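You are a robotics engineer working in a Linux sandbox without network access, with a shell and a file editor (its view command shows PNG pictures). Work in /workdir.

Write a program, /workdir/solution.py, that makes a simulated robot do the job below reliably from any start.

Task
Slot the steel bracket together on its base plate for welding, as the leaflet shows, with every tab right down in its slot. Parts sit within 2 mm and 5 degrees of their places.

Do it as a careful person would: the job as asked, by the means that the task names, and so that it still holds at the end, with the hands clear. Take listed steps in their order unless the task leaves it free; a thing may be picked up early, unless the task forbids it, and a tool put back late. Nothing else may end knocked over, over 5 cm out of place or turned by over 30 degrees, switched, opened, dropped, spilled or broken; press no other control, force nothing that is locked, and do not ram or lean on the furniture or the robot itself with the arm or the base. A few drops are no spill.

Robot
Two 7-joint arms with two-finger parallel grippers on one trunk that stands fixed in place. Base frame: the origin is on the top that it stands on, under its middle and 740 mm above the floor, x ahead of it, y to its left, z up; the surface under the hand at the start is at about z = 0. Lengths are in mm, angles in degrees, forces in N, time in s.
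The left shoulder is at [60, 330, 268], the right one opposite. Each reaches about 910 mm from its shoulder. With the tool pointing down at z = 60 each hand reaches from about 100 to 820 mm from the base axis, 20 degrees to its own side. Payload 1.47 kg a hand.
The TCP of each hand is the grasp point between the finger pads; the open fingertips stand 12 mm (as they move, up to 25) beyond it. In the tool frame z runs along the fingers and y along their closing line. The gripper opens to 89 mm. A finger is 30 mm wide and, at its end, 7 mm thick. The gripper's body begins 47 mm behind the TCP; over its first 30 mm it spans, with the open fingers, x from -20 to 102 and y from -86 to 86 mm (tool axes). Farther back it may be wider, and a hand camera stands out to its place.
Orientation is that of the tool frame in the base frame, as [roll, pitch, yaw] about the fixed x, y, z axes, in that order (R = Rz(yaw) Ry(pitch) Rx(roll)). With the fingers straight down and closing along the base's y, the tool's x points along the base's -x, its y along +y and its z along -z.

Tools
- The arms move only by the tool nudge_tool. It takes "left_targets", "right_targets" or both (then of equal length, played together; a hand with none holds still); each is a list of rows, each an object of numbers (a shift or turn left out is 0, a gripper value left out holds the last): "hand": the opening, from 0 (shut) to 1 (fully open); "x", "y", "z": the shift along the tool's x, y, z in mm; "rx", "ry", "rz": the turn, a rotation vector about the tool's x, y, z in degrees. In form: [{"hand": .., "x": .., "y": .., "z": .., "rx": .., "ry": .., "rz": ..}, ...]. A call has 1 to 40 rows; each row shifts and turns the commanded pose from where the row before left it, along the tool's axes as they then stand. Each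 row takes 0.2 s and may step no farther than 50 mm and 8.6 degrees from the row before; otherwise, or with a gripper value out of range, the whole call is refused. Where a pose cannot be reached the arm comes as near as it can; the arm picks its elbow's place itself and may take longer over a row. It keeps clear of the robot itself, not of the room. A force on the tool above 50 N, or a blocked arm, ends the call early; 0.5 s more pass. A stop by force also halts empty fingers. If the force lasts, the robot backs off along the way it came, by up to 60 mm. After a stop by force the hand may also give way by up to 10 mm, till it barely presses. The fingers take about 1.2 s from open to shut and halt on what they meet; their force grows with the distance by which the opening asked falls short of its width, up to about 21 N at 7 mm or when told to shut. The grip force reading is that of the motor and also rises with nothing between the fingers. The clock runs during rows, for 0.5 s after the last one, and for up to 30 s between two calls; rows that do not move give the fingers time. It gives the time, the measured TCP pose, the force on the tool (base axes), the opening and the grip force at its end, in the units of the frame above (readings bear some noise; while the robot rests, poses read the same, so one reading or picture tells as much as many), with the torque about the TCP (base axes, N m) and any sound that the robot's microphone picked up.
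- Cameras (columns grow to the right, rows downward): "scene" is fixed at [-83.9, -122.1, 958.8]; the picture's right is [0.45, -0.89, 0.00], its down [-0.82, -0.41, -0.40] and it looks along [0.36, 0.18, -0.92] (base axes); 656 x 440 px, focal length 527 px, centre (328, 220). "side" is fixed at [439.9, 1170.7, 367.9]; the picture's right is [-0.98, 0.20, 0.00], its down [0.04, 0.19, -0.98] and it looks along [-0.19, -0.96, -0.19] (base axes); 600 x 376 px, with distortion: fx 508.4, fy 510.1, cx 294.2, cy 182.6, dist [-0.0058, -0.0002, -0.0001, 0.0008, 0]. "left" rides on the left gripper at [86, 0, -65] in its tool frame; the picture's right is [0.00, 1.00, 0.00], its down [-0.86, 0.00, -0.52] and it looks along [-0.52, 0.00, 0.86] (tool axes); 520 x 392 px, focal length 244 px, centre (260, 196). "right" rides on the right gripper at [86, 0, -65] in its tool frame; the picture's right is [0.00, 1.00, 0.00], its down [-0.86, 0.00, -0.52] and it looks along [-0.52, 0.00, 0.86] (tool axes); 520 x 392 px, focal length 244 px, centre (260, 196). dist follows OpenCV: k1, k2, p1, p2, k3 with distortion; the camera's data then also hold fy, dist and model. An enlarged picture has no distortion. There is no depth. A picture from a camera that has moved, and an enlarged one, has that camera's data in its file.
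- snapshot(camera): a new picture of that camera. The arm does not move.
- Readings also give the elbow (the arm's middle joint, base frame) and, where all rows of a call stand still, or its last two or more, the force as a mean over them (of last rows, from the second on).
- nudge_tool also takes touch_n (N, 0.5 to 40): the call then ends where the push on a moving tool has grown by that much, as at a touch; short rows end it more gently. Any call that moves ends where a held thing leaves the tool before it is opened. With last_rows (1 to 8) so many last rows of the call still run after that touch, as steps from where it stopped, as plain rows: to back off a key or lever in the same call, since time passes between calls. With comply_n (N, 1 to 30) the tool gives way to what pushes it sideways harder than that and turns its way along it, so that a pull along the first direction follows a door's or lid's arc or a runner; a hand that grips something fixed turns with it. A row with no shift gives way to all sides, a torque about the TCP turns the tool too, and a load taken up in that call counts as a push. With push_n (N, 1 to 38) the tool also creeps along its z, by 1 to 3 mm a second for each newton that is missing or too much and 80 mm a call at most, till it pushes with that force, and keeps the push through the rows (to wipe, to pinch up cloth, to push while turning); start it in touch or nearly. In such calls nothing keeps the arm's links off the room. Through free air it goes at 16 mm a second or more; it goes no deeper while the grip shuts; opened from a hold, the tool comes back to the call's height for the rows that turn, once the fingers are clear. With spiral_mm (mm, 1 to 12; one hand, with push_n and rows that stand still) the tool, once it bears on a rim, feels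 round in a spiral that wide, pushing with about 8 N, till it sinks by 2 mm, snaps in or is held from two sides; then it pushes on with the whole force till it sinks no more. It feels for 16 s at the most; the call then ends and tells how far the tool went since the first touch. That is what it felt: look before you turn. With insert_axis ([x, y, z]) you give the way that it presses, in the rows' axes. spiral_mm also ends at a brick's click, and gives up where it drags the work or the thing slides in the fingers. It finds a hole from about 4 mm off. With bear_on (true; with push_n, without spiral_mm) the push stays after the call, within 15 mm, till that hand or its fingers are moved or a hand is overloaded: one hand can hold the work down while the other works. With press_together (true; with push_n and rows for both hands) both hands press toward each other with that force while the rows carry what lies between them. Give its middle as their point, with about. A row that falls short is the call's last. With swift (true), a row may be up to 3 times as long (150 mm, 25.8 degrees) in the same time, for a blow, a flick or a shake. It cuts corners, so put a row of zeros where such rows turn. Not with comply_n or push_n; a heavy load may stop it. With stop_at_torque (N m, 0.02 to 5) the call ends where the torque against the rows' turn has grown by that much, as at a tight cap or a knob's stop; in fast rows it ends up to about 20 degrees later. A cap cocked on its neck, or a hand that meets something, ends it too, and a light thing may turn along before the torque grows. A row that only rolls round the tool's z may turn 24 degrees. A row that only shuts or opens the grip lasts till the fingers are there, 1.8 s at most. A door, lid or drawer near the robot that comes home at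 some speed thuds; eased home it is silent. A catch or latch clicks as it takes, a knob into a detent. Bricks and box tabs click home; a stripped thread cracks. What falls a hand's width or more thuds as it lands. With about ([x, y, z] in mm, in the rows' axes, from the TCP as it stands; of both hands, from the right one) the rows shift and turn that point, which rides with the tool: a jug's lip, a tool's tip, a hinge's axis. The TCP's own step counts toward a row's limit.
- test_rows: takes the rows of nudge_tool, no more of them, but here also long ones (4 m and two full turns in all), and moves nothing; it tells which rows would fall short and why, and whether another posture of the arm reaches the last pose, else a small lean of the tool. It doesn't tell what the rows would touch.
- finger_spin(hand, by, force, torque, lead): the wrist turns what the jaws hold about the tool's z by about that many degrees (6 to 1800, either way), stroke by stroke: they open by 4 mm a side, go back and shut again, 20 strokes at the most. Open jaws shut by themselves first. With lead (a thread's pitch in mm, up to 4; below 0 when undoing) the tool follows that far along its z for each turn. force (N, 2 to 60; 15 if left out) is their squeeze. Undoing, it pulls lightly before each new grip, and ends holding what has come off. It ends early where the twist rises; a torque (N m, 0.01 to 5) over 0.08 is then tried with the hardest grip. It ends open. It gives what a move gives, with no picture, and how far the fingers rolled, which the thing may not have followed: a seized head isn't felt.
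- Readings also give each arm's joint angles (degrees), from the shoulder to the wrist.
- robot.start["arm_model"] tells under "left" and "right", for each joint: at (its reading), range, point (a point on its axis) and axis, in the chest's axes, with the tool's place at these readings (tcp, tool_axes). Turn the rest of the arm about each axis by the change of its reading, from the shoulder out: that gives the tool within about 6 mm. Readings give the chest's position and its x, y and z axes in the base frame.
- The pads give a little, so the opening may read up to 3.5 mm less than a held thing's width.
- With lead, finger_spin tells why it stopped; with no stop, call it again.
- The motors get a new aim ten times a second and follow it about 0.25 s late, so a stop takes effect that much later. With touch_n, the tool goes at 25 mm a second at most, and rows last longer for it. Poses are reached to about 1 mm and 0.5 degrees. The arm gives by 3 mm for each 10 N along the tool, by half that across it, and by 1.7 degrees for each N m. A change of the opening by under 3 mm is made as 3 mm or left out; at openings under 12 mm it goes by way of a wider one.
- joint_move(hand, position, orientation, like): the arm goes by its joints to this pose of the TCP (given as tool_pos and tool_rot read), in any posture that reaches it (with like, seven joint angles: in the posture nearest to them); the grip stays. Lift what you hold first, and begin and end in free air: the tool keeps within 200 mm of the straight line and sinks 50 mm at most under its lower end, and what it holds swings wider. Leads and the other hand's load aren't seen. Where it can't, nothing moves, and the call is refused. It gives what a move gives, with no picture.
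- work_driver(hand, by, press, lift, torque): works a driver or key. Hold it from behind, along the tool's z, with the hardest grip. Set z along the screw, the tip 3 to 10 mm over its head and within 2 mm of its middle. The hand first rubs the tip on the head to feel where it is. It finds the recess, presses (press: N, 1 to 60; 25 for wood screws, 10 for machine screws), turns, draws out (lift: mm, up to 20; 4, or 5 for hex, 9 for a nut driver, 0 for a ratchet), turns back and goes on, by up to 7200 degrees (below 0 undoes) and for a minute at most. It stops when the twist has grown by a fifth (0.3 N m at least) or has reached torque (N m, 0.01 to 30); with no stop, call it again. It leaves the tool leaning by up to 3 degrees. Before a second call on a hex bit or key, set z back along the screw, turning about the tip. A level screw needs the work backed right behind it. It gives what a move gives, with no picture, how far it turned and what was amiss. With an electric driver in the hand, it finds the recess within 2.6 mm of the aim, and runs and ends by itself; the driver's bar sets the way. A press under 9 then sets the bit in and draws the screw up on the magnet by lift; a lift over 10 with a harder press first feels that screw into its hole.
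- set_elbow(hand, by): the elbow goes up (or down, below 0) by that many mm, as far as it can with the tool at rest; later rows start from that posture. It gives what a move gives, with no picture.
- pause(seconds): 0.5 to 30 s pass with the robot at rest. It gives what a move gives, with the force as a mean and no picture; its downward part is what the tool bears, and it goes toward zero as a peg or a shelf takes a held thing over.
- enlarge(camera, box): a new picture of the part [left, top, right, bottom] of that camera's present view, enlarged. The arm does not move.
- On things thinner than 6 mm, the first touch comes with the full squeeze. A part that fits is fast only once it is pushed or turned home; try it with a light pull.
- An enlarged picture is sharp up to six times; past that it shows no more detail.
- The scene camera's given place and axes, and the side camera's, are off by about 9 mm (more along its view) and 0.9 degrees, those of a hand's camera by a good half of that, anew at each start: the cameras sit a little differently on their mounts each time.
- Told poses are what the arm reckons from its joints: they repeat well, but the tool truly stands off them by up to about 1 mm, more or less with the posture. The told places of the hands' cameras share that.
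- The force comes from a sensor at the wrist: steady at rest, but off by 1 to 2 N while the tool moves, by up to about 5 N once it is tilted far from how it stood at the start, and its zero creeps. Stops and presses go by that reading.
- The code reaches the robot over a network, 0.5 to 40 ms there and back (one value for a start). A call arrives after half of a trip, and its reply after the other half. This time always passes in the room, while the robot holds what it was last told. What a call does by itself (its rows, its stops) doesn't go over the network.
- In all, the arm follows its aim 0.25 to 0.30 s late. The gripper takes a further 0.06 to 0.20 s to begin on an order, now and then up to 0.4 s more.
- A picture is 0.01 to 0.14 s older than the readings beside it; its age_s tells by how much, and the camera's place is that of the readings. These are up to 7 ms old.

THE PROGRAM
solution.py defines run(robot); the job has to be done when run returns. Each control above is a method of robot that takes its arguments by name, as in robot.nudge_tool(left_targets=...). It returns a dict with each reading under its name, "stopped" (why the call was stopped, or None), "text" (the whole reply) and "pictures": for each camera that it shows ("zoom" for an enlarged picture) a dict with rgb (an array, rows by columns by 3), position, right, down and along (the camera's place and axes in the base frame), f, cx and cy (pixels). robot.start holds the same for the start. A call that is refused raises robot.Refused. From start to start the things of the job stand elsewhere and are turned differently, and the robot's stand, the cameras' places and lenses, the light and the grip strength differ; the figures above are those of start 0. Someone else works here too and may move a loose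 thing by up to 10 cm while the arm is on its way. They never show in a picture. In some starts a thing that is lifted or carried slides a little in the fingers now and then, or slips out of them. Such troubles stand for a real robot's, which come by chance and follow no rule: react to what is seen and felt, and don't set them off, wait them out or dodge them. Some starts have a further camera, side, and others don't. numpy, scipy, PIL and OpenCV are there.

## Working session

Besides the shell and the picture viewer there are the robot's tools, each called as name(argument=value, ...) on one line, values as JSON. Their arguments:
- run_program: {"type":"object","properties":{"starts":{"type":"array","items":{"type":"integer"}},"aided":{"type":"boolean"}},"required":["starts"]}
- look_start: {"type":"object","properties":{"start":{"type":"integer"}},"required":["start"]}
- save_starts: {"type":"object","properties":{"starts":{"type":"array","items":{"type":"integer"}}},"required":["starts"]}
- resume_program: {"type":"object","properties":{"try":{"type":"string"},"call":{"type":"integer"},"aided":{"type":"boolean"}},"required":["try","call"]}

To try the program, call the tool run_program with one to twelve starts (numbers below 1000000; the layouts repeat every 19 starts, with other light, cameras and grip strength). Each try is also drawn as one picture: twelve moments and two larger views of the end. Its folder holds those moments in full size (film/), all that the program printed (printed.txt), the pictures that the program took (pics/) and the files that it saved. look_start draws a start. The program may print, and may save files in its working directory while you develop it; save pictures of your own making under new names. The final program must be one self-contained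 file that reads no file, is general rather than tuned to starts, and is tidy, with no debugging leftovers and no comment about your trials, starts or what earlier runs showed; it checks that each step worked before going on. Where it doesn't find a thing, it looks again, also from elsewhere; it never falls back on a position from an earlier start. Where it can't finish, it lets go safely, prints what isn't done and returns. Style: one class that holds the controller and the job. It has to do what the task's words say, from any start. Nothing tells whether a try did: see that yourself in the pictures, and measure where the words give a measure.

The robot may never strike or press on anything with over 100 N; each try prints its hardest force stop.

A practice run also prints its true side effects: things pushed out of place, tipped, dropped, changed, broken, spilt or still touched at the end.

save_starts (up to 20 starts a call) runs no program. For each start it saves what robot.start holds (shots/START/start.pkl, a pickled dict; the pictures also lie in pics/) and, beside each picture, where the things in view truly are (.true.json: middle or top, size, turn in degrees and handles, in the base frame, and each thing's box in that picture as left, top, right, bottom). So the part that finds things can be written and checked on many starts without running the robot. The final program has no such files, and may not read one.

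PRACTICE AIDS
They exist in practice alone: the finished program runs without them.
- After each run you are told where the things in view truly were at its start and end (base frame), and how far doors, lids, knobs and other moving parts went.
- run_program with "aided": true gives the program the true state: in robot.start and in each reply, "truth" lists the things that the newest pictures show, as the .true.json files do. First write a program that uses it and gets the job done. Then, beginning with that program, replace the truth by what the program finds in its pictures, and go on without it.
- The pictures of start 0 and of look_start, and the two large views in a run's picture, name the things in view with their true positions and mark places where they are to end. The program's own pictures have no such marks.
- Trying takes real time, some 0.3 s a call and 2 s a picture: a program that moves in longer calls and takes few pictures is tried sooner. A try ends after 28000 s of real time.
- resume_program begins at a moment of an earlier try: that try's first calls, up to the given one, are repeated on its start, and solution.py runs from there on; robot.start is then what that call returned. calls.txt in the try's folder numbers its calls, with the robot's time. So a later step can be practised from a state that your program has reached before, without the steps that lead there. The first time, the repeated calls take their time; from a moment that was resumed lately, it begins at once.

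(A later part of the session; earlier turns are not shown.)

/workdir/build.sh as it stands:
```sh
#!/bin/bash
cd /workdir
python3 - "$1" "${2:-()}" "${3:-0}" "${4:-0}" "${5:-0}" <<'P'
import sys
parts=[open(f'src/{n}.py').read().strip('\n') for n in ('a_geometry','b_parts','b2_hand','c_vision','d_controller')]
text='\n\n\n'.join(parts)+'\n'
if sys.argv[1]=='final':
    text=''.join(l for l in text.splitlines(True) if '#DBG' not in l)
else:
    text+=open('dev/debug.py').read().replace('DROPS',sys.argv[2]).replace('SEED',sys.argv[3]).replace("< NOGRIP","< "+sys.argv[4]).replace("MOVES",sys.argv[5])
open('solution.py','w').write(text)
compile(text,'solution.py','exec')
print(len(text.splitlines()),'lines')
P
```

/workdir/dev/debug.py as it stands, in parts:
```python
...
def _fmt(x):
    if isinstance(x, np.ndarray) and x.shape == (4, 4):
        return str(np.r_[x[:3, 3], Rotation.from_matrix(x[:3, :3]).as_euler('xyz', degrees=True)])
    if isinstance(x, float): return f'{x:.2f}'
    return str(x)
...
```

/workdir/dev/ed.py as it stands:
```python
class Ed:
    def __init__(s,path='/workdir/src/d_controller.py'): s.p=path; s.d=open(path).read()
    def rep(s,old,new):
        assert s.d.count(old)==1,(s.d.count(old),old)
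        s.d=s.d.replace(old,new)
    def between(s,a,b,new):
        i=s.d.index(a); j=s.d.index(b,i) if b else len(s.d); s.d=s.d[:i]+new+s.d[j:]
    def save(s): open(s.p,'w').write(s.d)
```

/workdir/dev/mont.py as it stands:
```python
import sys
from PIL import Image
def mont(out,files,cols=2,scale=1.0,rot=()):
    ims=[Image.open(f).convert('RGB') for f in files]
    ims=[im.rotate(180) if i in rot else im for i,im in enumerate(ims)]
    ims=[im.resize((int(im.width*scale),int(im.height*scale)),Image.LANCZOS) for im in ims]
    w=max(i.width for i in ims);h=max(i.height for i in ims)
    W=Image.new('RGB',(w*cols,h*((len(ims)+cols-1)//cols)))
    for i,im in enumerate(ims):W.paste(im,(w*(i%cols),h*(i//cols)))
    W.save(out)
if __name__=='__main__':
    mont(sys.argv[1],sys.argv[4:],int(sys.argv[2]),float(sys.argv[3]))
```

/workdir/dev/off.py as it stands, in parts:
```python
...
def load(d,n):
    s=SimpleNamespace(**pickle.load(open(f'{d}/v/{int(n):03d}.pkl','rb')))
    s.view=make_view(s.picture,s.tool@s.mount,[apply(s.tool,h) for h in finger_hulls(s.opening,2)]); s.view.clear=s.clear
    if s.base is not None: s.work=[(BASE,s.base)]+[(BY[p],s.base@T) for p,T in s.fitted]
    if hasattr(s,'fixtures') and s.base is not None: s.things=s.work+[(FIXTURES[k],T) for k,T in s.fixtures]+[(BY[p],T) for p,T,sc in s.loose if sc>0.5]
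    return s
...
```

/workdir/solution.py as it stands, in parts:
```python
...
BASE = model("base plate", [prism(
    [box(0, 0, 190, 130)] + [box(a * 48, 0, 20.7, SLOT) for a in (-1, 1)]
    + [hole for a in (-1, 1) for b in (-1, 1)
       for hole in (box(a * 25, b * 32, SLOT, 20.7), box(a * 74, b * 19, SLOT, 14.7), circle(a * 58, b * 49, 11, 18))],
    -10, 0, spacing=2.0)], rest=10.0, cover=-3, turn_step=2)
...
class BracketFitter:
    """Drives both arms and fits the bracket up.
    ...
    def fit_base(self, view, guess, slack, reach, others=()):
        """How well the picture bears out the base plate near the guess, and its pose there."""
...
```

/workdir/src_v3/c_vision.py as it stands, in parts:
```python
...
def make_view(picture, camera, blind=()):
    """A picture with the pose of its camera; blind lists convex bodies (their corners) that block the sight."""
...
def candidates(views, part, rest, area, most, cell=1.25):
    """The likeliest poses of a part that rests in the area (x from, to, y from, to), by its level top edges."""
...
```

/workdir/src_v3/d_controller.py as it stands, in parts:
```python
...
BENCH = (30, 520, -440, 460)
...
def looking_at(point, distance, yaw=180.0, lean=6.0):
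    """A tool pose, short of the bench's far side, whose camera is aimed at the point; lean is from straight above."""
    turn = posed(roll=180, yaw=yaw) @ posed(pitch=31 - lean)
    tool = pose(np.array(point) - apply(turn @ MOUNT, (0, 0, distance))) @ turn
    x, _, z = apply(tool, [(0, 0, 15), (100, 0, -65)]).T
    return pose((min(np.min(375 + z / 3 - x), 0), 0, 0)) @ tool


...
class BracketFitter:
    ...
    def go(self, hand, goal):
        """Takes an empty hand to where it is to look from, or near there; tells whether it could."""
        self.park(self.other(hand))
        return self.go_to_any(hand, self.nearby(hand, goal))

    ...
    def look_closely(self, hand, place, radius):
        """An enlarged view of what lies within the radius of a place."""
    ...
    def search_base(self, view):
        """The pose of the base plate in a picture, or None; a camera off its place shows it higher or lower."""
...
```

```bash
cd /workdir && sed -n 1,392p src/d_controller.py
```

```text
# ---------------------------------------------------------------- the robot

BENCH = (30, 520, -440, 460)
MAPPED, MAP_CELL = (-40, 680, -560, 560), 4
BETWEEN_FINGERS = [70, 24, 450, 310]
COLUMNS = np.array([(0, 0), (60, 330), (60, -330)])
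POSTURE = [60, -78, -38, 135, -43, 112, -150]
TRAVEL = 105
STILL = {"x": 0}


def looking_at(point, distance, yaw=180.0, lean=6.0):
    """A tool pose, short of the bench's far side, whose camera is aimed at the point; lean is from straight above."""
    turn = posed(roll=180, yaw=yaw) @ posed(pitch=31 - lean)
    tool = pose(np.array(point) - apply(turn @ MOUNT, (0, 0, distance))) @ turn
    x, _, z = apply(tool, [(0, 0, 15), (100, 0, -65)]).T
    return pose((min(np.min(375 + z / 3 - x), 0), 0, 0)) @ tool


def backed(tool, by):
    return tool @ pose((0, 0, -by))


def as_row(step):
    return dict(zip(("x", "y", "z", "rx", "ry", "rz"), untwist(step).tolist()))


class BracketFitter:
    """Drives both arms and fits the bracket up.

    A part that leaves a hand raises InterruptedError with the place where that happened; RuntimeError ends the job.
    """

    def __init__(self, robot):
        self.robot = robot
        self.hands = [SimpleNamespace(name=name, side=side, mount=MOUNT, parked=False, load=None)
                      for name, side in (("left", 1), ("right", -1))]
        self.base = None
        self.fitted = []
        self.fixtures = []
        self.loose = []
        self.homes = {}
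        self.balked = []
        self.survey_views = []
        self.heights = None
        self.rounds = count()
        self.read(robot.start)

    # ------------------------------------------------------------ moving

    def read(self, reply):
        self.note_truth(reply)  #DBG
        for hand in self.hands:
            hand.tool = posed(reply[hand.name + "_tool_pos"], *reply[hand.name + "_tool_rot"])
            hand.opening = reply[hand.name + "_grip_width"]
            hand.elbow = np.array(reply[hand.name + "_elbow"])  #DBG
            hand.joints = np.array(reply[hand.name + "_joint angles"])
            hand.force = np.array(reply.get(hand.name + "_mean force", reply[hand.name + "_contact_force"]))  #DBG
        return reply["stopped"]

    def heading(self, hand, T):
        """The tool's yaw, counted on without a break over the range of this hand's wrist."""
        middle = 180 + hand.side * 125
        return middle + wrap(yaw_of(T) - middle)

    def steps_along(self, hand, path, step):
        """Short steps that lead from where the tool is through the poses of the path."""
        steps, here = [], hand.tool
        for goal in path:
            start, turn = here, self.heading(hand, goal) - self.heading(hand, here)
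            if abs(wrap(turn)) < 15 and apart(start, goal) < 50:
                turn = wrap(turn)
            lean = untwist(inv(posed(yaw=turn) @ start) @ goal)[3:]
            shift = goal[:3, 3] - start[:3, 3]
            pieces = int(max(np.linalg.norm(shift) / step, (abs(turn) + np.linalg.norm(lean)) / 8)) + 1
            for share in np.arange(1, pieces + 1) / pieces:
                turned = posed(yaw=share * turn) @ start @ twist([0, 0, 0, *(share * lean)])
                there = pose(start[:3, 3] + share * shift, turned[:3, :3])
                steps.append(inv(here) @ there)
                here = there
        return steps

    def play(self, hand, rows, **options):
        """Runs the rows and tells why they were stopped, if they were."""
        stopped = None
        rows = self.sabotage(hand, rows, options)  #DBG
        for first in range(0, len(rows), 40):
            stopped = self.read(self.robot.nudge_tool(**{hand.name + "_targets": rows[first:first + 40]}, **options))
            self.log("   play", hand.name, len(rows), options, hand.tool, hand.force, hand.opening, "E", hand.elbow.round(), hand.joints.round(), stopped)  #DBG
            if stopped:
                break
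        if stopped and "left the tool" in stopped:
            self.read(self.robot.pause(seconds=1.0))
        self.sabotaged(hand)  #DBG
        for holder in self.hands:
            if holder.load and holder.opening < holder.load.width - 3.7:
                site, holder.load = apply(holder.tool @ holder.load.hold, holder.load.part.middle), None
                self.event(holder)  #DBG
                raise InterruptedError(site)
        return stopped

    def move(self, hand, *path, step=35, spread=False, **options):
        """Leads the tool along the path and tells whether it got there; with spread, empty fingers open on the way."""
        rows = [as_row(s) for s in self.steps_along(hand, path, min(step, 20) if hand.load else step)] + [STILL] * 2
        if spread and not hand.load and hand.opening < 80:
            rows[0]["hand"] = 1.0
            rows += [STILL] * (9 - len(rows))
        hand.parked = False
        return not self.play(hand, rows, **options) and alike(hand.tool, path[-1], 4)

    def can_reach(self, hand, path):
        steps = self.steps_along(hand, path, 100)
        while len(steps) > 40:
            steps = [a @ b for a, b in zip(steps[::2], steps[1::2] + [pose()])]
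        text = self.robot.test_rows(**{hand.name + "_targets": [as_row(s) for s in steps]})["text"]
        if "fall short" in text: self.log("      short", hand.name, path[-1], text[:150])  #DBG
        return "fall short" not in text

    def plan(self, hand, goal, onward=(), height=TRAVEL + 40):
        """A way to the goal at the height of travel that is in reach along with the poses that follow it, or None."""
        up, over = (raised(T, max(height - T[2, 3], 0)) for T in (hand.tool, goal))
        middle = [pose((280, hand.side * 100, 220), T[:3, :3]) for T in (up, goal)]
        ways = [up, over, goal], [up, *middle, goal]
        return next((way for way in ways if self.can_reach(hand, [*way, *onward])), None)

    def go_to_any(self, hand, goals, height=TRAVEL + 40):
        """Takes a hand to the first of these poses that it can get to; tells whether there was one."""
        ways = filter(None, (self.plan(hand, goal, height=height) for goal in goals))
        if any(self.move(hand, *way, spread=True) for way in islice(ways, 3)): return True  #DBG
        self.log("   no way", hand.name, goals[0]); return False  #DBG
        return any(self.move(hand, *way, spread=True) for way in islice(ways, 3))

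    def nearby(self, hand, goal):
        """The goal, and poses ever farther from it towards the middle of the hand's reach."""
        inward = np.array((330, hand.side * 130, 280)) - goal[:3, 3]
        return [pose(share * inward) @ goal for share in (0, 0.2, 0.4, 0.7, 1)]

    def go(self, hand, goal):
        """Takes an empty hand to where it is to look from, or near there; tells whether it could."""
        self.park(self.other(hand))
        return self.go_to_any(hand, self.nearby(hand, goal))

    def other(self, hand):
        return self.hands[hand is self.hands[0]]

    def nearer(self, place):
        return self.hands[int(place[1] < 0)]

    def step_aside(self, hand):
        if not hand.parked:
            z, heights = (190, [190]) if hand.load else (300, [230, TRAVEL + 30])
            aside = posed((300, hand.side * 450, z), roll=180, yaw=180)
            hand.parked = any(self.go_to_any(hand, [aside], height) for height in heights)
        return hand.parked

    def park(self, hand):
        """Takes a hand aside with the elbow out and the wrist unwound; by its joints if there is no other way."""
        if not (self.step_aside(hand) or self.step_aside(self.other(hand)) and self.step_aside(hand)):
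            self.move(hand, raised(hand.tool, max(200 - hand.tool[2, 3], 0)), touch_n=8)
        elif hand.load or np.abs(hand.joints - POSTURE).max() < 35:
            return
        places = [[280, hand.side * out, z] for out in (100, 200, 320, 450) for z in (260, 340)]
        for place in sorted(places, key=lambda place: np.linalg.norm(place - hand.tool[:3, 3])):
            self.log("joint_move", hand.name, hand.tool, hand.joints, place)  #DBG
            with suppress(self.robot.Refused):
                self.read(self.robot.joint_move(hand=hand.name, position=place, orientation=[180, 0, 180],
                                                like=POSTURE))
                self.log("joint_moved", hand.name, hand.tool, hand.joints)  #DBG
                hand.parked = False
                if self.step_aside(hand):
                    return
        if not hand.parked:
            raise RuntimeError(f"the {hand.name} arm is caught")

    def set_opening(self, hand, opening):
        self.play(hand, [{"hand": min(opening / 88.0, 1.0)}] + [STILL] * 3)

    def press(self, hand, force, **options):
        """Bears straight down with this force."""
        return self.play(hand, [STILL] * 5, push_n=force, insert_axis=(-hand.tool[2, :3]).tolist(), **options)

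    # ------------------------------------------------------------ looking

    def look(self, hand, window=None):
        """A view of the hand's camera, enlarged to the window if there is one."""
        if window is None:
            reply = self.robot.snapshot(camera=hand.name)
            picture = reply["pictures"][hand.name]
        else:
            reply = self.robot.enlarge(camera=hand.name, box=window)
            picture = reply["pictures"]["zoom"]
        self.note_truth(reply)  #DBG
        other = self.other(hand)
        blind = [apply(hand.tool, hull) for hull in finger_hulls(hand.opening, 2)]
        blind += [apply(other.tool, hull) for hull in finger_hulls(other.opening, 2) + BODY_HULLS]
        view = make_view(picture, hand.tool @ hand.mount, blind); self.keep(view, picture, hand); return view  #DBG
        return make_view(picture, hand.tool @ hand.mount, blind)

    def look_closely(self, hand, place, radius):
        """An enlarged view of what lies within the radius of a place."""
        picture = self.robot.start["pictures"][hand.name]
        size = np.array(picture["rgb"].shape[1::-1])
        seen = apply(inv(hand.tool @ hand.mount), place)
        seen[2] = max(seen[2], 20)
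        half = size * min(picture["f"] * radius / seen[2] / size[1], 0.5)
        middle = np.clip(size / 2 + picture["f"] * seen[:2] / seen[2], half, size - half)
        return self.look(hand, np.r_[middle - half, middle + half].round().astype(int).tolist())

    def work(self):
        """The base plate and what is fitted on it, each with its pose."""
        return [(BASE, self.base)] + [(part, self.base @ T) for part, T in self.fitted]

    def things(self):
        """All that is known to be on the bench, each with its pose."""
        return self.work() + self.fixtures + [(item.part, item.T) for item in self.loose if item.score > 0.43]

    def fit_base(self, view, guess, slack, reach, others=()):
        """How well the picture bears out the base plate near the guess, and its pose there."""
        def around(T):
            return [*others, *((part, T @ seat) for part, seat in self.fitted)]

        if self.base is not None and abs(wrap(yaw_of(guess) - yaw_of(self.base))) > 90:
            guess = guess @ posed(yaw=180)
        T = fit([view], BASE, guess, slack, reach, around(guess), BASE.cover)
        return support([view], BASE, T, around(T), BASE.cover), T

    def search_base(self, view):
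        """The pose of the base plate in a picture, or None; a camera off its place shows it higher or lower."""
        found = [(0, None)]
        for off in (0, 9, -9, 18, -18):
            found += [self.fit_base(view, T, (4, 4, 4, 1, 1, 2), 4)
                      for T in candidates([view], BASE, BASE.rest + off, BENCH, 3, cell=1.5)]
            score, T = max(found, key=first_of)
            if score > 0.78:
                break
        self.log("search_base", view.n, score, T, off)  #DBG
        return T if score > 0.45 else None

    def find_base(self, hand):
        """Looks over the bench till the base plate shows."""
        last = [] if self.base is None else [self.base[:2, 3]]
        for x, y in (*last, (280, 40), (280, 140), (280, -100), (200, 40), (350, 40), (280, 240), (280, -220)):
            self.go(hand, looking_at((x, y, 10), 330))
            T = self.search_base(self.look(hand))
            if T is not None:
                self.base = levelled(T, BASE.rest)
                return
        raise RuntimeError("the base plate is not to be seen")

    def calibrate(self, hand):
        """Finds how the camera sits on the hand from several views of the base plate."""
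        def unpack(v):
            return MOUNT @ twist(v[:6]), posed((*v[6:8], BASE.rest), yaw=v[8])

        def misses(v):
            mount, base = unpack(v)
            errors = [untwist(inv(base) @ tool @ mount @ seen) / np.repeat([0.5, 0.15], 3) for tool, seen in sights]
            return np.concatenate([*errors, v[:6] / np.repeat([6, 0.7], 3)])

        for _ in range(4):
            sights = []
            for turn, lean in ((0, 6), (55, 28), (110, 6)):
                if not self.go(hand, looking_at(self.base[:3, 3], 235, 180 + hand.side * turn, lean)):
                    break
                view = self.look_closely(hand, self.base[:3, 3], 120)
                T = self.search_base(view)
                if T is not None:
                    T = self.fit_base(view, T, (5, 5, 5, 2, 2, 2), 1.5)[1]
                    sights.append((hand.tool, inv(view.camera) @ T))
            if len(sights) == 3:
                result = least_squares(misses, [0] * 6 + [*self.base[:2, 3], yaw_of(self.base)])
                self.log("calibrate", hand.name, result.x, "res", np.abs(result.fun).max())  #DBG
                if np.abs(result.fun).max() < 4:
                    hand.mount, self.base = unpack(result.x)
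                    return
            self.park(hand)
            self.find_base(hand)
        raise RuntimeError(f"the {hand.name} camera could not be calibrated")

    def spot(self, thing, tries):
        """Where the survey seems to show such things at rest, each with its score, the likeliest first."""
        views, known, found = self.survey_views, self.things(), []
        for T in candidates(views, thing, thing.rest, BENCH, tries):
            T = fit(views, thing, T, (3, 3, 0.7, 0.5, 0.3, 3), 2.5, known, thing.cover)
            if not overlaps(thing, levelled(T, thing.rest), known):
                found.append((support(views, thing, T, known, thing.cover, least=0.3), levelled(T, thing.rest)))
        self.log("spot", thing.name, *[f"{s:.2f}({self.true(thing, T)[0]})" for s, T in found])  #DBG
        return sorted(found, key=first_of, reverse=True)

    def survey(self):
        """Takes fresh pictures of the bench, each time from other places, and notes what stands on it."""
        x, y = ((270, 0), (200, -40), (330, 40))[next(self.rounds) % 3]
        self.survey_views, self.loose = [], []
        for hand in sorted(self.hands, key=lambda hand: hand.parked):
            for out in (120, 280):
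                self.go(hand, looking_at((x, hand.side * (out + y), 0), 330))
                self.survey_views.append(self.look(hand))
        score, T = max((self.fit_base(view, self.base, (3, 3, 1, 0.2, 0.2, 1.5), 3.5) for view in self.survey_views),
                       key=first_of)
        if score < 0.45 or apart(T, self.base) > 3:
            self.find_base(hand)
        for fixture in FIXTURES:
            if all(fixture is not known for known, _ in self.fixtures):
                self.fixtures += [(fixture, T) for score, T in self.spot(fixture, 3)[:1] if score > 0.45]
        for part in PARTS:
            wanted = len(self.free_seats(part))
            for score, T in self.spot(part, 6)[:wanted + 1] if wanted else ():
                if score > 0.3 and not overlaps(part, T, self.things()):
                    self.loose.append(SimpleNamespace(part=part, T=T, score=score, views=[]))
        self.heights = strange_heights(self.survey_views, self.things(), MAPPED, MAP_CELL)

    def confirm(self, hand, item):
        """Corrects the pose of a loose part by a close look from where the hand is; tells whether it is there."""
        part = item.part
        view = self.look_closely(hand, apply(item.T, part.middle), part.radius + 6)
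        if item.views:
            T = fit([*item.views, view], part, item.T, (3, 3, 3, 3, 3, 3), 2.5, self.things())
            T = fit([view], part, T, (1, 1, 1, 0.3, 0.3, 0.3), 2, self.things())
            score = support([view], part, T, self.things())
        else:
            T = fit([view], part, item.T, (3, 3, 0.3, 0.4, 0.2, 2), 3, above=part.cover)
            score, T = support([view], part, T, above=part.cover), levelled(T, part.rest)
        self.log("confirm", view.n, part.name, score, T, self.true(part, T))  #DBG
        self.show(view, [(part, T, self.things())])  #DBG
        if score > (0.3 if item.views else 0.55):
            item.T = T
            return True
        return False

    def find(self, part):
        """A part of this kind that is where such parts are kept, or None."""
        for item in [item for item in self.loose if item.part is part]:
            self.loose = [other for other in self.loose if other is not item]
            hand, (x, y) = self.nearer(item.T[:2, 3]), item.T[:2, 3]
            self.go(hand, looking_at((np.clip(x, 210, 350), np.clip(y, -280, 280) * 0.85, 0), 300))
            if self.confirm(hand, item):
                self.homes[part.name] = item.T
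                return item
        return None

    def look_round(self, site, distance, radius, number, views=()):
        """Adds this many close views of a site to the given ones, from as different sides as a hand can get to."""
        def cost(tool):
            likeness = np.array([view.camera[:3, 2] @ (tool @ MOUNT)[:3, 2] for view in views])
            crowding = max(200 - np.linalg.norm(COLUMNS - backed(tool, 100)[:2, 3], axis=1).min(), 0)
            return (self.awkwardness(hand, tool) + crowding / 15
                    + 25 * np.max(likeness, initial=0.7) + 2 * np.sum(likeness > 0.95))

        hand, views, start = self.nearer(site), list(views), 11 * next(self.rounds)
        self.park(self.other(hand))
        for _ in range(number):
            tools = [looking_at(site, distance, start + yaw, lean) for yaw in range(0, 360, 30) for lean in (8, 30)]
            self.go_to_any(hand, [*sorted(tools, key=cost), *self.nearby(hand, tools[6])])
            views.append(self.look_closely(hand, site, radius))
        return views

    def search(self, part, site):
        """A part of this kind that has fallen round the site, however it lies or leans, or None."""
        site, views, known = np.array([*site[:2], 15]), [], self.things()
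        seats = [self.base @ seat for seat in self.free_seats(part)]
        for number in (3, 2):
            views = self.look_round(site, 280, 140, number, views)
            score, T = recognise(views, part, known, site, 115, seats)
            self.log("search", views[0].n, len(views), part.name, score, T, site, T is not None and self.true(part, T))  #DBG
            for view in views if T is not None else (): self.show(view, [(part, T, known)])  #DBG
            if score > 0.3:
                middle = apply(T, part.middle)
                close = self.look_round(middle, 270 - min(middle[2], 40), part.radius + 20, 3)
                score, T = recognise(close, part, known, middle, 25, [T])
                self.log("verify", close[0].n, 3, part.name, score, T, middle, T is not None and self.true(part, T))  #DBG
                for view in close if T is not None else (): self.show(view, [(part, T, known)])  #DBG
                if score > 0.48:
                    return SimpleNamespace(part=part, T=T, score=score, views=close)
        return None

    def locate(self, part, site):
        """The next part of this kind: the one last seen at the site if there is one, or else one from its rack."""
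        item = self.find(part) if site is None else self.search(part, site)
        if item is None:
            self.survey()
            item = self.find(part)
        if item is None:
            last = self.base[:2, 3] if site is None else site[:2]
            sites = sorted(product((130, 290, 450), range(-340, 341, 170)), key=lambda at: np.linalg.norm(at - last))
            item = next(filter(None, (self.search(part, at) for at in sites)), None)
        if item is None:
            raise RuntimeError(f"no {part.name} is to be seen")
        return item

    # ------------------------------------------------------------ picking up

    def awkwardness(self, hand, tool):
```

```bash
cd /workdir && python3 dev/mont.py /tmp/m.jpg 4 0.6 runs/037_start52/pics/000_scene.png runs/037_start52/pics/008_left.png runs/037_start52/pics/012_zoom.png runs/037_start52/pics/016_zoom.png runs/037_start52/pics/020_zoom.png runs/037_start52/pics/027_left.png runs/037_start52/pics/031_zoom.png runs/037_start52/pics/035_zoom.png; python3 -c "
from PIL import Image; print(Image.open('/tmp/m.jpg').size)"
```

```text
(1572, 528)
```

View /tmp/m.jpg

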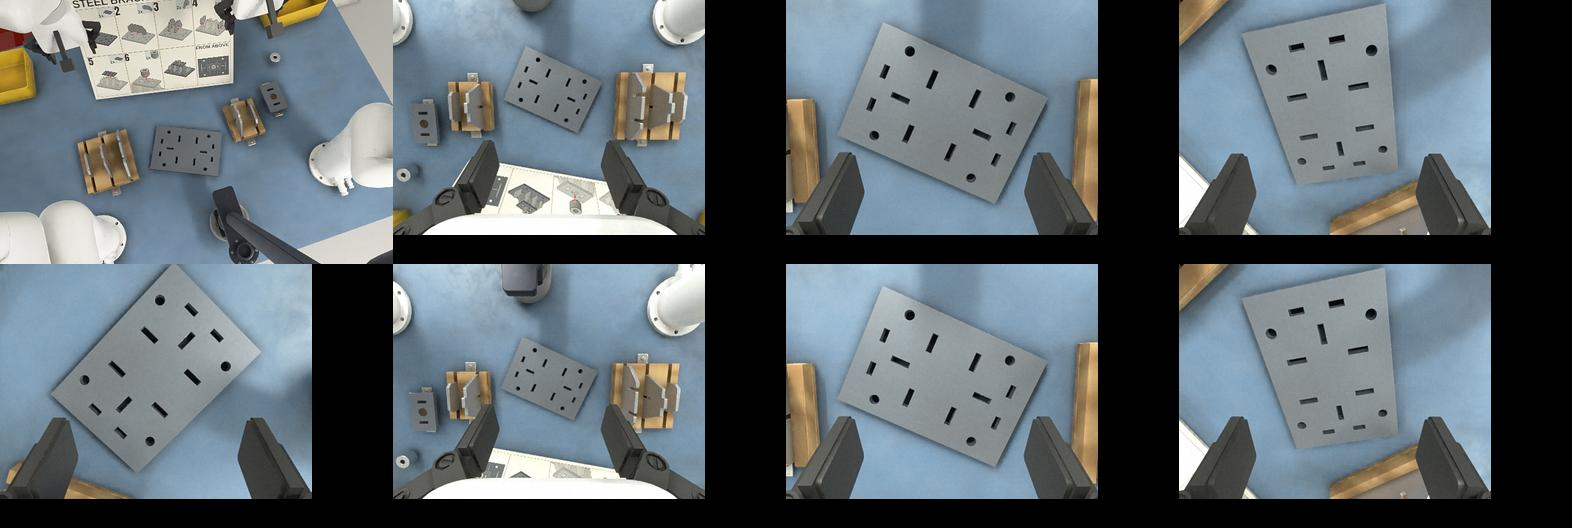

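```bash
cd /workdir && ./build.sh dev
```

```text
1670 lines
```

```bash
cd /workdir && cat /tmp/cal.py; cat runs/037_start52/pics/012_zoom.json; grep -n "def make_view" -A32 src/c_vision.py; head -30 runs/037_start52/calls.txt | cut -c1-160
```

```text
import sys,pickle,glob,time,numpy as np
sys.path.insert(0,'/workdir')
import solution as S
np.set_printoptions(precision=1,suppress=True,linewidth=200)
F=S.BracketFitter.__new__(S.BracketFitter); F.base=None; F.fitted=[]
def view(p,mount):
    d=pickle.load(open(p,'rb')); v=S.make_view(d['picture'],d['tool']@mount); v.clear=d['clear']; return v
for n in (6,10,14,18):
    v=view(f'/workdir/runs/035_start1002/v/{n:03d}.pkl',S.MOUNT); t=time.time(); T=F.search_base(v)
    print(n,S.untwist(T),round(S.support([v],S.BASE,T,(),-3),2),round(time.time()-t,1))
rng=np.random.default_rng(0); res=[]
for run in ('035_start1003','035_start1005','034_start42','032_start1012','032_start1016','031_start26'):
    for n in (1,2,3,4,5,6,7):
        p=f'/workdir/runs/{run}/v/{n:03d}.pkl'
        v=view(p,S.MOUNT); T0=F.search_base(v); seen0=S.inv(v.camera)@T0
        for k in range(4):
            d=rng.normal(size=3); d*=rng.uniform(10,18)/np.linalg.norm(d)
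            v=view(p,S.MOUNT@S.twist([*d,*rng.normal(size=3)*0.6])); T=F.search_base(v)
            if T is None: res.append((run,n,d,None)); continue
            T=F.fit_base(v,T,(5,5,5,2,2,2),1.5)[1]
            m=S.untwist(S.inv(seen0)@S.inv(v.camera)@T); m[5]=S.wrap(2*m[5])/2
            res.append((run,n,d,np.abs(m[:3]).max()))
e=np.array([r[3] if r[3] is not None else 99 for r in res]); print(len(e),np.percentile(e,[50,90,97,100]))
for r in res:
    if r[3] is None or r[3]>1.5: print(r)
{"position": [195.2, 48.6, 240.6], "right": [0.0016, 1.0, -0.0029], "down": [0.9946, -0.0013, 0.104], "along": [0.104, -0.003, -0.9946], "f": 384.9, "cx": 260.8, "cy": 194.4, "age_s": 0.046}4:def make_view(picture, camera, blind=()):
5-    """A picture with the pose of its camera; blind lists convex bodies (their corners) that block the sight."""
6-    rgb = np.asarray(picture["rgb"], np.float32)
7-    view = SimpleNamespace(rgb=rgb, camera=camera, f=picture["f"], field=edge_field(rgb),
8-                           centre=np.array([picture["cx"], picture["cy"]]) - 0.5,
9-                           clear=np.zeros(rgb.shape[:2], np.uint8))
10-    view.clear[4:-4, 4:-4] = 1
11-    return blinded(view, blind)
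12-
13-
14-def blinded(view, bodies):
15-    """The view without what these convex bodies cover."""
16-    clear = view.clear.copy()
17-    for corners in bodies:
18-        depths = apply(inv(view.camera), corners)[:, 2] - 10
19-        ahead, behind = np.flatnonzero(depths > 0), np.flatnonzero(depths <= 0)
20-        cuts = [corners[a] + (corners[b] - corners[a]) * depths[a] / (depths[a] - depths[b])
21-                for a, b in product(ahead, behind)]
22-        if len(ahead):
23-            pixels = project(view, [*corners[ahead], *cuts])
24-            cv2.fillConvexPoly(clear, cv2.convexHull(np.round(pixels).astype(np.int32)), 0)
25-    return SimpleNamespace(**{**vars(view), "clear": clear})
26-
27-
28-def project(view, points):
29-    seen = apply(inv(view.camera), points)
30-    return view.centre + view.f * seen[..., :2] / np.maximum(seen[..., 2:], 5.0)
31-
32-
33-def sample(image, pixels, how=cv2.INTER_LINEAR):
34-    grid = pixels if pixels.ndim == 3 else pixels[None]
35-    values = cv2.remap(image, grid.astype(np.float32), None, how)
36-    return values if pixels.ndim == 3 else values[0]
1 0.0 s test_rows
2 3.0 s nudge_tool
3 3.0 s test_rows
4 6.2 s nudge_tool
5 6.2 s test_rows
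6 9.9 s nudge_tool
7 9.9 s snapshot
8 11.9 s test_rows
9 14.1 s nudge_tool
10 14.1 s enlarge
11 20.2 s test_rows
12 23.5 s nudge_tool
13 23.6 s enlarge
14 29.3 s test_rows
15 32.7 s nudge_tool
16 32.7 s enlarge
17 34.9 s test_rows
18 40.0 s nudge_tool
19 40.1 s test_rows
20 43.8 s nudge_tool
21 43.8 s snapshot
22 53.3 s test_rows
23 55.3 s nudge_tool
24 55.3 s enlarge
25 60.2 s test_rows
26 63.5 s nudge_tool
27 63.6 s enlarge
28 68.9 s test_rows
29 72.2 s nudge_tool
30 72.3 s enlarge
```

run_program(starts=[52], aided=true)

```text
start 52: the program ran to its end; ended at 144 s after 68 calls; force stops 0; side effects: none; picture: runs/038_start52/film.png
truly, at the start (base frame, mm): slotted base plate middle [224.0, 46.0, 5.0], turned 66.0 degrees; long web middle [260.0, 215.0, 40.0], turned 0.0 degrees; cross rib middle [260.0, 265.0, 44.0], turned 0.0 degrees; end plate middle [260.0, 315.0, 29.0], turned 0.0 degrees; cross rib middle [260.0, -115.0, 44.0], turned 0.0 degrees; end plate middle [260.0, -165.0, 29.0], turned 0.0 degrees; top plate middle [300.0, -250.0, 16.0], turned 0.0 degrees; round boss middle [420.0, -303.0, 15.0], turned 11.0 degrees; leaflet middle [520.0, 34.0, 133.0], turned -100.0 degrees; arc screen middle [780.0, 50.0, 194.0], turned 0.0 degrees; parts bin middle [600.0, 520.0, 35.0], turned -93.0 degrees
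truly, at the end (base frame, mm): slotted base plate middle [224.0, 46.0, 5.0], turned 66.0 degrees; long web middle [260.0, 215.0, 40.0], turned 0.0 degrees; cross rib middle [260.0, 265.0, 44.0], turned 0.0 degrees; end plate middle [260.0, 315.0, 29.0], turned 0.0 degrees; cross rib middle [260.0, -115.0, 44.0], turned 0.0 degrees; end plate middle [260.0, -165.0, 29.0], turned 0.0 degrees; top plate middle [300.0, -250.0, 16.0], turned 0.0 degrees; round boss middle [420.0, -303.0, 15.0], turned 11.0 degrees; parts bin middle [600.0, -420.0, 35.0], turned -87.0 degrees; parts bin middle [600.0, 520.0, 35.0], turned -93.0 degrees
Stopped: the left camera could not be calibrated
Not done: long web, cross rib, cross rib, end plate, end plate, top plate, round boss
```

```bash
cd /workdir && grep -v "play" runs/038_start52/log.txt | cut -c1-220 | head -40; cat dev/debug.py | head -80
```

```text
10 search_base 1 0.80 [220.29  48.52  -2.47   0.29  -0.34  65.71] 0
14 search_base 2 0.90 [220.74  47.68  -2.8    0.41  -0.28  65.75] -9
21 search_base 3 0.86 [223.03  47.71  -2.99   0.51   0.53  65.86] -9
28 search_base 4 0.80 [224.04  41.41   0.87  -0.92  -1.98  65.32] 0
28 calibrate left [ -5.94   5.21 -10.83  -0.04   0.94  -2.11 224.73  46.02  67.87] res 11.23
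38 search_base 5 0.77 [219.8   48.37  -3.48   0.39  -0.28  65.7 ] -18
46 search_base 6 0.90 [220.49  47.76  -2.84   0.46  -0.32  65.74] -9
53 search_base 7 0.86 [223.27  47.85  -2.93   0.41   0.51  65.91] -9
60 search_base 8 0.80 [223.75  41.22   0.89  -0.67  -1.94  65.35] 0
60 calibrate left [ -5.3    5.43 -10.87   0.03   0.76  -1.7  224.62  45.96  67.47] res 11.18
70 search_base 9 0.78 [219.9   48.33  -3.46   0.3   -0.34  65.74] -18
78 search_base 10 0.91 [220.38  47.56  -2.91   0.44  -0.29  65.72] -9
85 search_base 11 0.87 [223.3   48.02  -2.71   0.48   0.47  65.86] -9
92 search_base 12 0.80 [223.7   41.35   0.92  -0.86  -1.94  65.3 ] 0
92 calibrate left [ -5.64   5.22 -10.85   0.01   0.89  -2.03 224.41  46.02  67.78] res 11.21
98 joint_move left [301.1 448.5 301.7 179.8  -0.2 179.7] [  96.  -102.8  -29.5  129.5  -52.4  142.9 -123. ] [280, 450, 340]
100 joint_moved left [280.1 449.6 339.5 179.7   0.  179.9] [  57.9  -75.2  -35.7  130.5  -38.9  115.6 -151.8]
105 search_base 13 0.77 [219.73  48.12  -3.25   0.32  -0.31  65.73] -18
112 search_base 14 0.91 [220.72  47.46  -2.8    0.42  -0.31  65.73] -9
119 search_base 15 0.86 [223.32  47.99  -2.9    0.4    0.49  65.93] -9
126 search_base 16 0.80 [223.81  41.31   0.72  -0.82  -1.94  65.32] 0
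126 calibrate left [ -5.65   5.06 -10.96  -0.01   0.88  -1.9  224.55  45.87  67.67] res 10.95
136 search_base 17 0.77 [219.76  48.06  -3.25   0.37  -0.26  65.7 ] -18


import pickle, os  #DBG
np.set_printoptions(precision=2, suppress=True, linewidth=250)
_NAMES = {'slotted base plate': BASE, 'long web': WEB, 'cross rib': RIB, 'end plate': END, 'top plate': TOP, 'round boss': BOSS}
_MID = {'base plate': -5, 'long web': 25.75, 'cross rib': 29.5, 'end plate': 13.75, 'top plate': 4, 'round boss': 7.5}
_S = SimpleNamespace(n=0, truth=[], time=0)
def _fmt(x):
    if isinstance(x, np.ndarray) and x.shape == (4, 4):
        return str(np.r_[x[:3, 3], Rotation.from_matrix(x[:3, :3]).as_euler('xyz', degrees=True)])
    if isinstance(x, float): return f'{x:.2f}'
    return str(x)
def _log(self, *a):
    with open('log.txt', 'a') as f: f.write(f'{_S.time:.0f} ' + ' '.join(_fmt(x) for x in a).replace('\n', ' ') + '\n')
def _note(self, reply):
    _S.time = reply.get('time', _S.time)
    if reply.get('truth'): _S.truth = reply['truth']
    for k in reply:
        if 'sound' in k or 'hear' in k: _log(self, 'SOUND', k, reply[k])
def _true(self, part, T):
    c = apply(T, part.middle)
    ts = [t for t in _S.truth if _NAMES.get(t['name']) is part]
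    if not ts: return ('-',)
    t = min(ts, key=lambda t: np.linalg.norm(c - t['centre']))
    return int(np.linalg.norm(c - t['centre'])), c - t['centre'], round(wrap(2 * (yaw_of(T) - t['yaw'])) / 2, 1), t['tilt']
def _keep(self, view, picture, hand):
    _S.n += 1; view.n = _S.n
    os.makedirs('v', exist_ok=True)
    pickle.dump(dict(picture=picture, clear=view.clear, tool=hand.tool, mount=hand.mount, opening=hand.opening, hand=hand.name, base=self.base, truth=_S.truth,
                     hold=hand.load.hold if hand.load else None, fixtures=[([f is g for g in FIXTURES].index(True), T) for f, T in self.fixtures], loose=[(i.part.name, i.T, i.score) for i in self.loose], fitted=[(p.name, T) for p, T in self.fitted]), open(f'v/{_S.n:03d}.pkl', 'wb'))
def _show(self, view, items, s=2):
    im = cv2.resize(np.clip(view.rgb * (0.7 + 0.3 * view.clear[..., None]) + np.array([40, 0, 0]) * (1 - view.clear[..., None]), 0, 255).astype(np.uint8), None, fx=s, fy=s, interpolation=cv2.INTER_CUBIC)
    cols = [(255, 0, 0), (0, 255, 0), (255, 255, 0), (255, 0, 255), (0, 255, 255), (255, 128, 0)]
    for k, it in enumerate(items):
        for u, v in outline(view, *it)[1]:
            cv2.circle(im, (int(((u + .5) * s - .5) * 16), int(((v + .5) * s - .5) * 16)), 14, cols[k % 6], -1, cv2.LINE_AA, 4)
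    cv2.imwrite(f'v/{view.n:03d}.jpg', im[:, :, ::-1])
BracketFitter.log, BracketFitter.note_truth, BracketFitter.true, BracketFitter.keep, BracketFitter.show = _log, _note, _true, _keep, _show

def _event(self, hand):
    r = self.robot.snapshot(camera='scene'); a = r.get('truth', [])
    r = self.robot.snapshot(camera=hand.name); a = a + [t for t in r.get('truth', []) if t not in a]
    _log(self, 'EVENT', *[(t['name'], t['centre'], t['yaw'], t['tilt']) for t in a if t['name'] in _NAMES and np.linalg.norm(np.array(t['centre'][:2]) - hand.tool[:2, 3]) < 130 and t['name'] != 'slotted base plate'])
BracketFitter.event = _event

_DROP = SimpleNamespace(names=DROPS, done=set(), pending=False, rng=None)
def _sabotage(self, hand, rows, options):
    """Practice only: opens the fingers part way along a lift or carry, to get a fallen part to practise on."""
    D = _DROP
    if D.rng is None: D.rng = np.random.default_rng(int(self.robot.start['pictures']['scene']['rgb'].sum()) + SEED)
    if isinstance(D.names, int): D.names = tuple(D.rng.choice(7, D.names, replace=False))
    if not hand.load or len(rows) < 5 or 'hand' in rows[0]: return rows
    if options and (options != {'touch_n': 5} or np.hypot(rows[0]['x'], rows[0]['y']) + np.hypot(rows[2]['x'], rows[2]['y']) < 12): return rows
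    key = len(self.fitted)
    if key not in D.names or key in D.done: return rows
    lift = hand.tool[2, 3] < 100
    if lift and D.rng.random() < 0.65: return rows
    D.done.add(key); D.pending = True
    n = int(D.rng.uniform(0.35 if lift else 0.1, 1) * (len(rows) - 2))
    return rows[:n] + [dict(r, hand=min((hand.load.width + 25) / 88, 1)) for r in rows[n:n + 3]] + [STILL] * 4
def _sabotaged(self, hand):
    if _DROP.pending:
        _DROP.pending = False
        _log(self, 'FORCED', hand.load.part.name, hand.tool)
        self.robot.nudge_tool(**{hand.name + '_targets': [{'hand': 0}]})
        hand.opening = 0
BracketFitter.sabotage, BracketFitter.sabotaged = _sabotage, _sabotaged

_come_to = BracketFitter.come_to
_NOGRIP = set()
def _come(self, item):
    key = len(self.fitted)
    if item.views and key not in _NOGRIP and _DROP.names:
        _NOGRIP.add(key)
        if lean_of(item.T @ posed(roll=180)) > 5 and _DROP.rng.random() < NOGRIP:
            _log(self, 'no grip (forced)')
            return None
    return _come_to(self, item)
BracketFitter.come_to = _come
```

```bash
cd /workdir && grep -n "^def fit" -A48 src/c_vision.py | head -90; cat > /tmp/c2.py <<'P'
import sys,pickle,glob,time,numpy as np
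sys.path.insert(0,'/workdir')
import solution as S
np.set_printoptions(precision=2,suppress=True,linewidth=200)
F=S.BracketFitter.__new__(S.BracketFitter); F.base=None; F.fitted=[]
def view(p,mount):
    d=pickle.load(open(p,'rb')); v=S.make_view(d['picture'],d['tool']@mount); v.clear=d['clear']; v.n=0; return v
for n in (2,3,4):
    v=view(f'/workdir/runs/038_start52/v/{n:03d}.pkl',S.MOUNT)
    for off in (0,9,-9,18,-18):
        r=[F.fit_base(v,T,(4,4,4,1,1,2),4) for T in S.candidates([v],S.BASE,S.BASE.rest+off,S.BENCH,3,cell=1.5)]
        s,T=max(r,key=S.first_of)
        s2,T2=F.fit_base(v,T,(5,5,5,2,2,2),1.5)
        s3,T3=F.fit_base(v,T2,(5,5,5,2,2,2),4)
        print(n,off,round(s,2),S._fmt(T),round(s2,2),S._fmt(T2),round(s3,2),S._fmt(T3))
P
cd /tmp && python3 /tmp/c2.py
```

```text
98:def fit(views, part, guess, slack, reach, others=(), above=-np.inf, start=None):
99-    """Moves the part's model onto the edges in the pictures.
100-
101-    slack is how far the guess may be off along and about the part's axes, reach how far an edge is looked for.
102-    """
103-    slack = np.array(slack, float)
104-    shift = np.zeros(6) if start is None else untwist(inv(guess) @ start)
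105-    for span in (reach, reach / 2, reach / 4, 0, 0):
106-        T, rows = guess @ twist(shift), []
107-        for view in views:
108-            keep, pixels, normals = outline(view, part, T, others, above)
109-            if len(keep) == 0:
110-                continue
111-            width = max(span * view.f / np.linalg.norm(T[:3, 3] - view.camera[:3, 3]), 2.5)
112-            slope = [((project(view, apply(guess @ twist(shift + 0.01 * e), part.points[keep])) - pixels)
113-                      * normals).sum(1) / 0.01 for e in np.eye(6)]
114-            rows.append((np.transpose(slope), np.full(len(keep), width), *edges_across(view, pixels, normals, width)))
115-        if not rows:
116-            break
117-        slope, widths, places, strengths = (np.concatenate(column) for column in zip(*rows))
118-        step = np.zeros(6)
119-        for narrow in np.repeat([0.6, 0.45, 0.33, 0.25], 3):
120-            sigma = (widths * narrow)[:, None]
121-            miss = places - (slope @ step)[:, None]
122-            pull = strengths * np.exp(-0.5 * (miss / sigma) ** 2)
123-            pull /= (pull.sum(1, keepdims=True) + 0.15) * 4 * sigma ** 2
124-            step += np.linalg.solve(slope.T @ (slope * pull.sum(1)[:, None]) + np.diag(slack ** -2),
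125-                                    slope.T @ (pull * miss).sum(1) - (shift + step) / slack ** 2)
126-        shift += step
127-    return guess @ twist(shift)
128-
129-
130-def from_above(view, area, z, cell):
131-    """The picture as seen from straight above on the plane at height z, and where it is valid."""
132-    xs, ys = np.arange(area[0], area[1], cell), np.arange(area[2], area[3], cell)
133-    pixels = project(view, np.stack([*np.meshgrid(xs, ys), np.full((len(ys), len(xs)), z)], -1))
134-    scale = cell * view.f / max(view.camera[2, 3] - z, 50)
135-    rgb = cv2.GaussianBlur(view.rgb, (0, 0), 0.35 * scale) if scale > 1.5 else view.rgb
136-    return sample(rgb, pixels), sample(view.clear, pixels, cv2.INTER_NEAREST)
137-
138-
139-def candidates(views, part, rest, area, most, cell=1.25):
140-    """The likeliest poses of a part that rests in the area (x from, to, y from, to), by its level top edges."""
141-    upward = np.maximum(part.faces[0][:, 2], part.faces[1][:, 2]) > 0.99
142-    tops = np.flatnonzero(upward & (np.abs(part.tangents[:, 2]) < 0.01) & part.sharp)
143-    heights = np.round(part.points[tops, 2], 1)
144-    layers = []
145-    for height in np.unique(heights):
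146-        total, seen = 0, 0
2 0 0.72 [220.52  48.05   2.37  -5.04  -0.34  65.84] 0.72 [220.36  48.08   2.36  -5.68  -0.37  65.83] 0.9 [220.73  47.68  -2.81   0.35  -0.29  65.75]
2 9 0.38 [218.37  46.31  11.79   0.44  -0.54  65.9 ] 0.38 [218.41  46.28  11.79   0.58  -0.58  65.9 ] 0.9 [220.75  47.67  -2.79   0.43  -0.29  65.75]
2 -9 0.9 [220.74  47.68  -2.8    0.41  -0.28  65.75] 0.9 [220.75  47.68  -2.81   0.43  -0.29  65.75] 0.9 [220.75  47.68  -2.81   0.43  -0.29  65.75]
2 18 0.27 [213.38  45.9   21.08  -1.43   1.49  65.3 ] 0.27 [213.34  46.05  21.    -1.79   1.65  65.22] 0.29 [211.85  46.85  16.54  -1.56  -0.66  65.78]
2 -18 0.9 [220.75  47.68  -2.82   0.4   -0.28  65.75] 0.9 [220.75  47.68  -2.81   0.43  -0.29  65.75] 0.9 [220.75  47.68  -2.81   0.43  -0.29  65.75]
3 0 0.66 [222.64  44.84   1.93   0.35   1.6   65.99] 0.66 [222.68  44.93   1.88   0.4    1.66  66.02] 0.86 [223.04  47.7   -2.98   0.53   0.54  65.87]
3 9 0.33 [215.11  37.6   12.24  -0.07   1.44  65.24] 0.37 [217.12  38.39   9.06   0.6    0.52  65.9 ] 0.44 [218.64  40.79   7.4   -0.08   1.39  65.31]
3 -9 0.86 [223.03  47.71  -2.99   0.51   0.53  65.86] 0.86 [223.04  47.71  -2.99   0.53   0.53  65.87] 0.86 [223.04  47.71  -2.99   0.53   0.53  65.87]
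3 18 0.22 [216.    46.92  25.69  -0.68  -0.88  63.27] 0.21 [216.28  47.73  24.57  -0.75  -1.25  63.  ] 0.21 [216.41  47.89  24.49  -0.73  -1.28  62.89]
3 -18 0.86 [223.04  47.71  -3.01   0.51   0.52  65.86] 0.86 [223.04  47.71  -2.99   0.53   0.53  65.87] 0.86 [223.04  47.71  -2.99   0.53   0.53  65.87]
4 0 0.8 [224.04  41.41   0.87  -0.92  -1.98  65.32] 0.8 [223.96  41.38   0.85  -1.04  -2.14  65.34] 0.91 [223.66  41.69  -2.48  -0.12   0.58  65.74]
4 9 0.55 [224.19  42.73   7.66  -1.97  -3.14  66.47] 0.56 [223.97  42.46   7.65  -2.28  -3.68  66.47] 0.8 [223.94  41.37   0.87  -1.01  -2.19  65.35]
4 -9 0.91 [223.66  41.69  -2.48  -0.1    0.58  65.74] 0.91 [223.66  41.69  -2.48  -0.11   0.6   65.74] 0.91 [223.66  41.69  -2.48  -0.11   0.6   65.74]
4 18 0.22 [221.71  31.78  24.14  -0.36  -1.01  65.82] 0.23 [221.53  31.4   23.91  -1.22  -1.94  65.6 ] 0.23 [221.56  31.36  23.92  -1.22  -1.99  65.63]
4 -18 0.91 [223.66  41.69  -2.49  -0.1    0.58  65.74] 0.91 [223.66  41.69  -2.48  -0.11   0.6   65.74] 0.91 [223.66  41.69  -2.48  -0.11   0.6   65.74]
```

```bash
cd /workdir && python3 - <<'P'
import sys; sys.path.insert(0,'dev')
from ed import Ed
e=Ed('src/d_controller.py')
e.rep('''    def search_base(self, view):
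        """The pose of the base plate in a picture, or None; a camera off its place shows it higher or lower."""
        found = [(0, None)]
        for off in (0, 9, -9, 18, -18):
            found += [self.fit_base(view, T, (4, 4, 4, 1, 1, 2), 4)
                      for T in candidates([view], BASE, BASE.rest + off, BENCH, 3, cell=1.5)]
            score, T = max(found, key=first_of)
            if score > 0.78:
                break
        self.log("search_base", view.n, score, T, off)  #DBG
        return T if score > 0.45 else None
''','''    def search_base(self, view, enough=0.78):
        """The pose of the base plate in a picture, or None; a camera off its place shows it higher or lower."""
        found = [(0, None)]
        for off in (0, 9, -9, 18, -18):
            found += [self.fit_base(view, T, (4, 4, 4, 1, 1, 2), 4)
                      for T in candidates([view], BASE, BASE.rest + off, BENCH, 3, cell=1.5)]
            score, T = max(found, key=first_of)
            if score > 0.3:
                found.append(self.fit_base(view, T, (5, 5, 5, 2, 2, 2), 4))
                score, T = max(found, key=first_of)
            if score > enough:
                break
        self.log("search_base", view.n, score, T, off)  #DBG
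        return T if score > 0.45 else None
''')
e.rep('''        for _ in range(4):
            sights = []
            for turn, lean in ((0, 6), (55, 28), (110, 6)):
                if not self.go(hand, looking_at(self.base[:3, 3], 235, 180 + hand.side * turn, lean)):
                    break
                view = self.look_closely(hand, self.base[:3, 3], 120)
                T = self.search_base(view)
''','''        for first, distance in ((0, 235), (20, 255), (-15, 235), (35, 275), (10, 245)):
            sights = []
            for turn, lean in ((first, 6), (first + 55, 28), (first + 110, 6)):
                if not self.go(hand, looking_at(self.base[:3, 3], distance, 180 + hand.side * turn, lean)):
                    break
                view = self.look_closely(hand, self.base[:3, 3], 120)
                T = self.search_base(view, enough=0.95)
''')
e.save()
P
./build.sh dev && ls -d runs/*/v | wc -l && grep -l "calibrate" runs/*/log.txt | wc -l; nproc
```

```text
1673 lines
104
104
2
```

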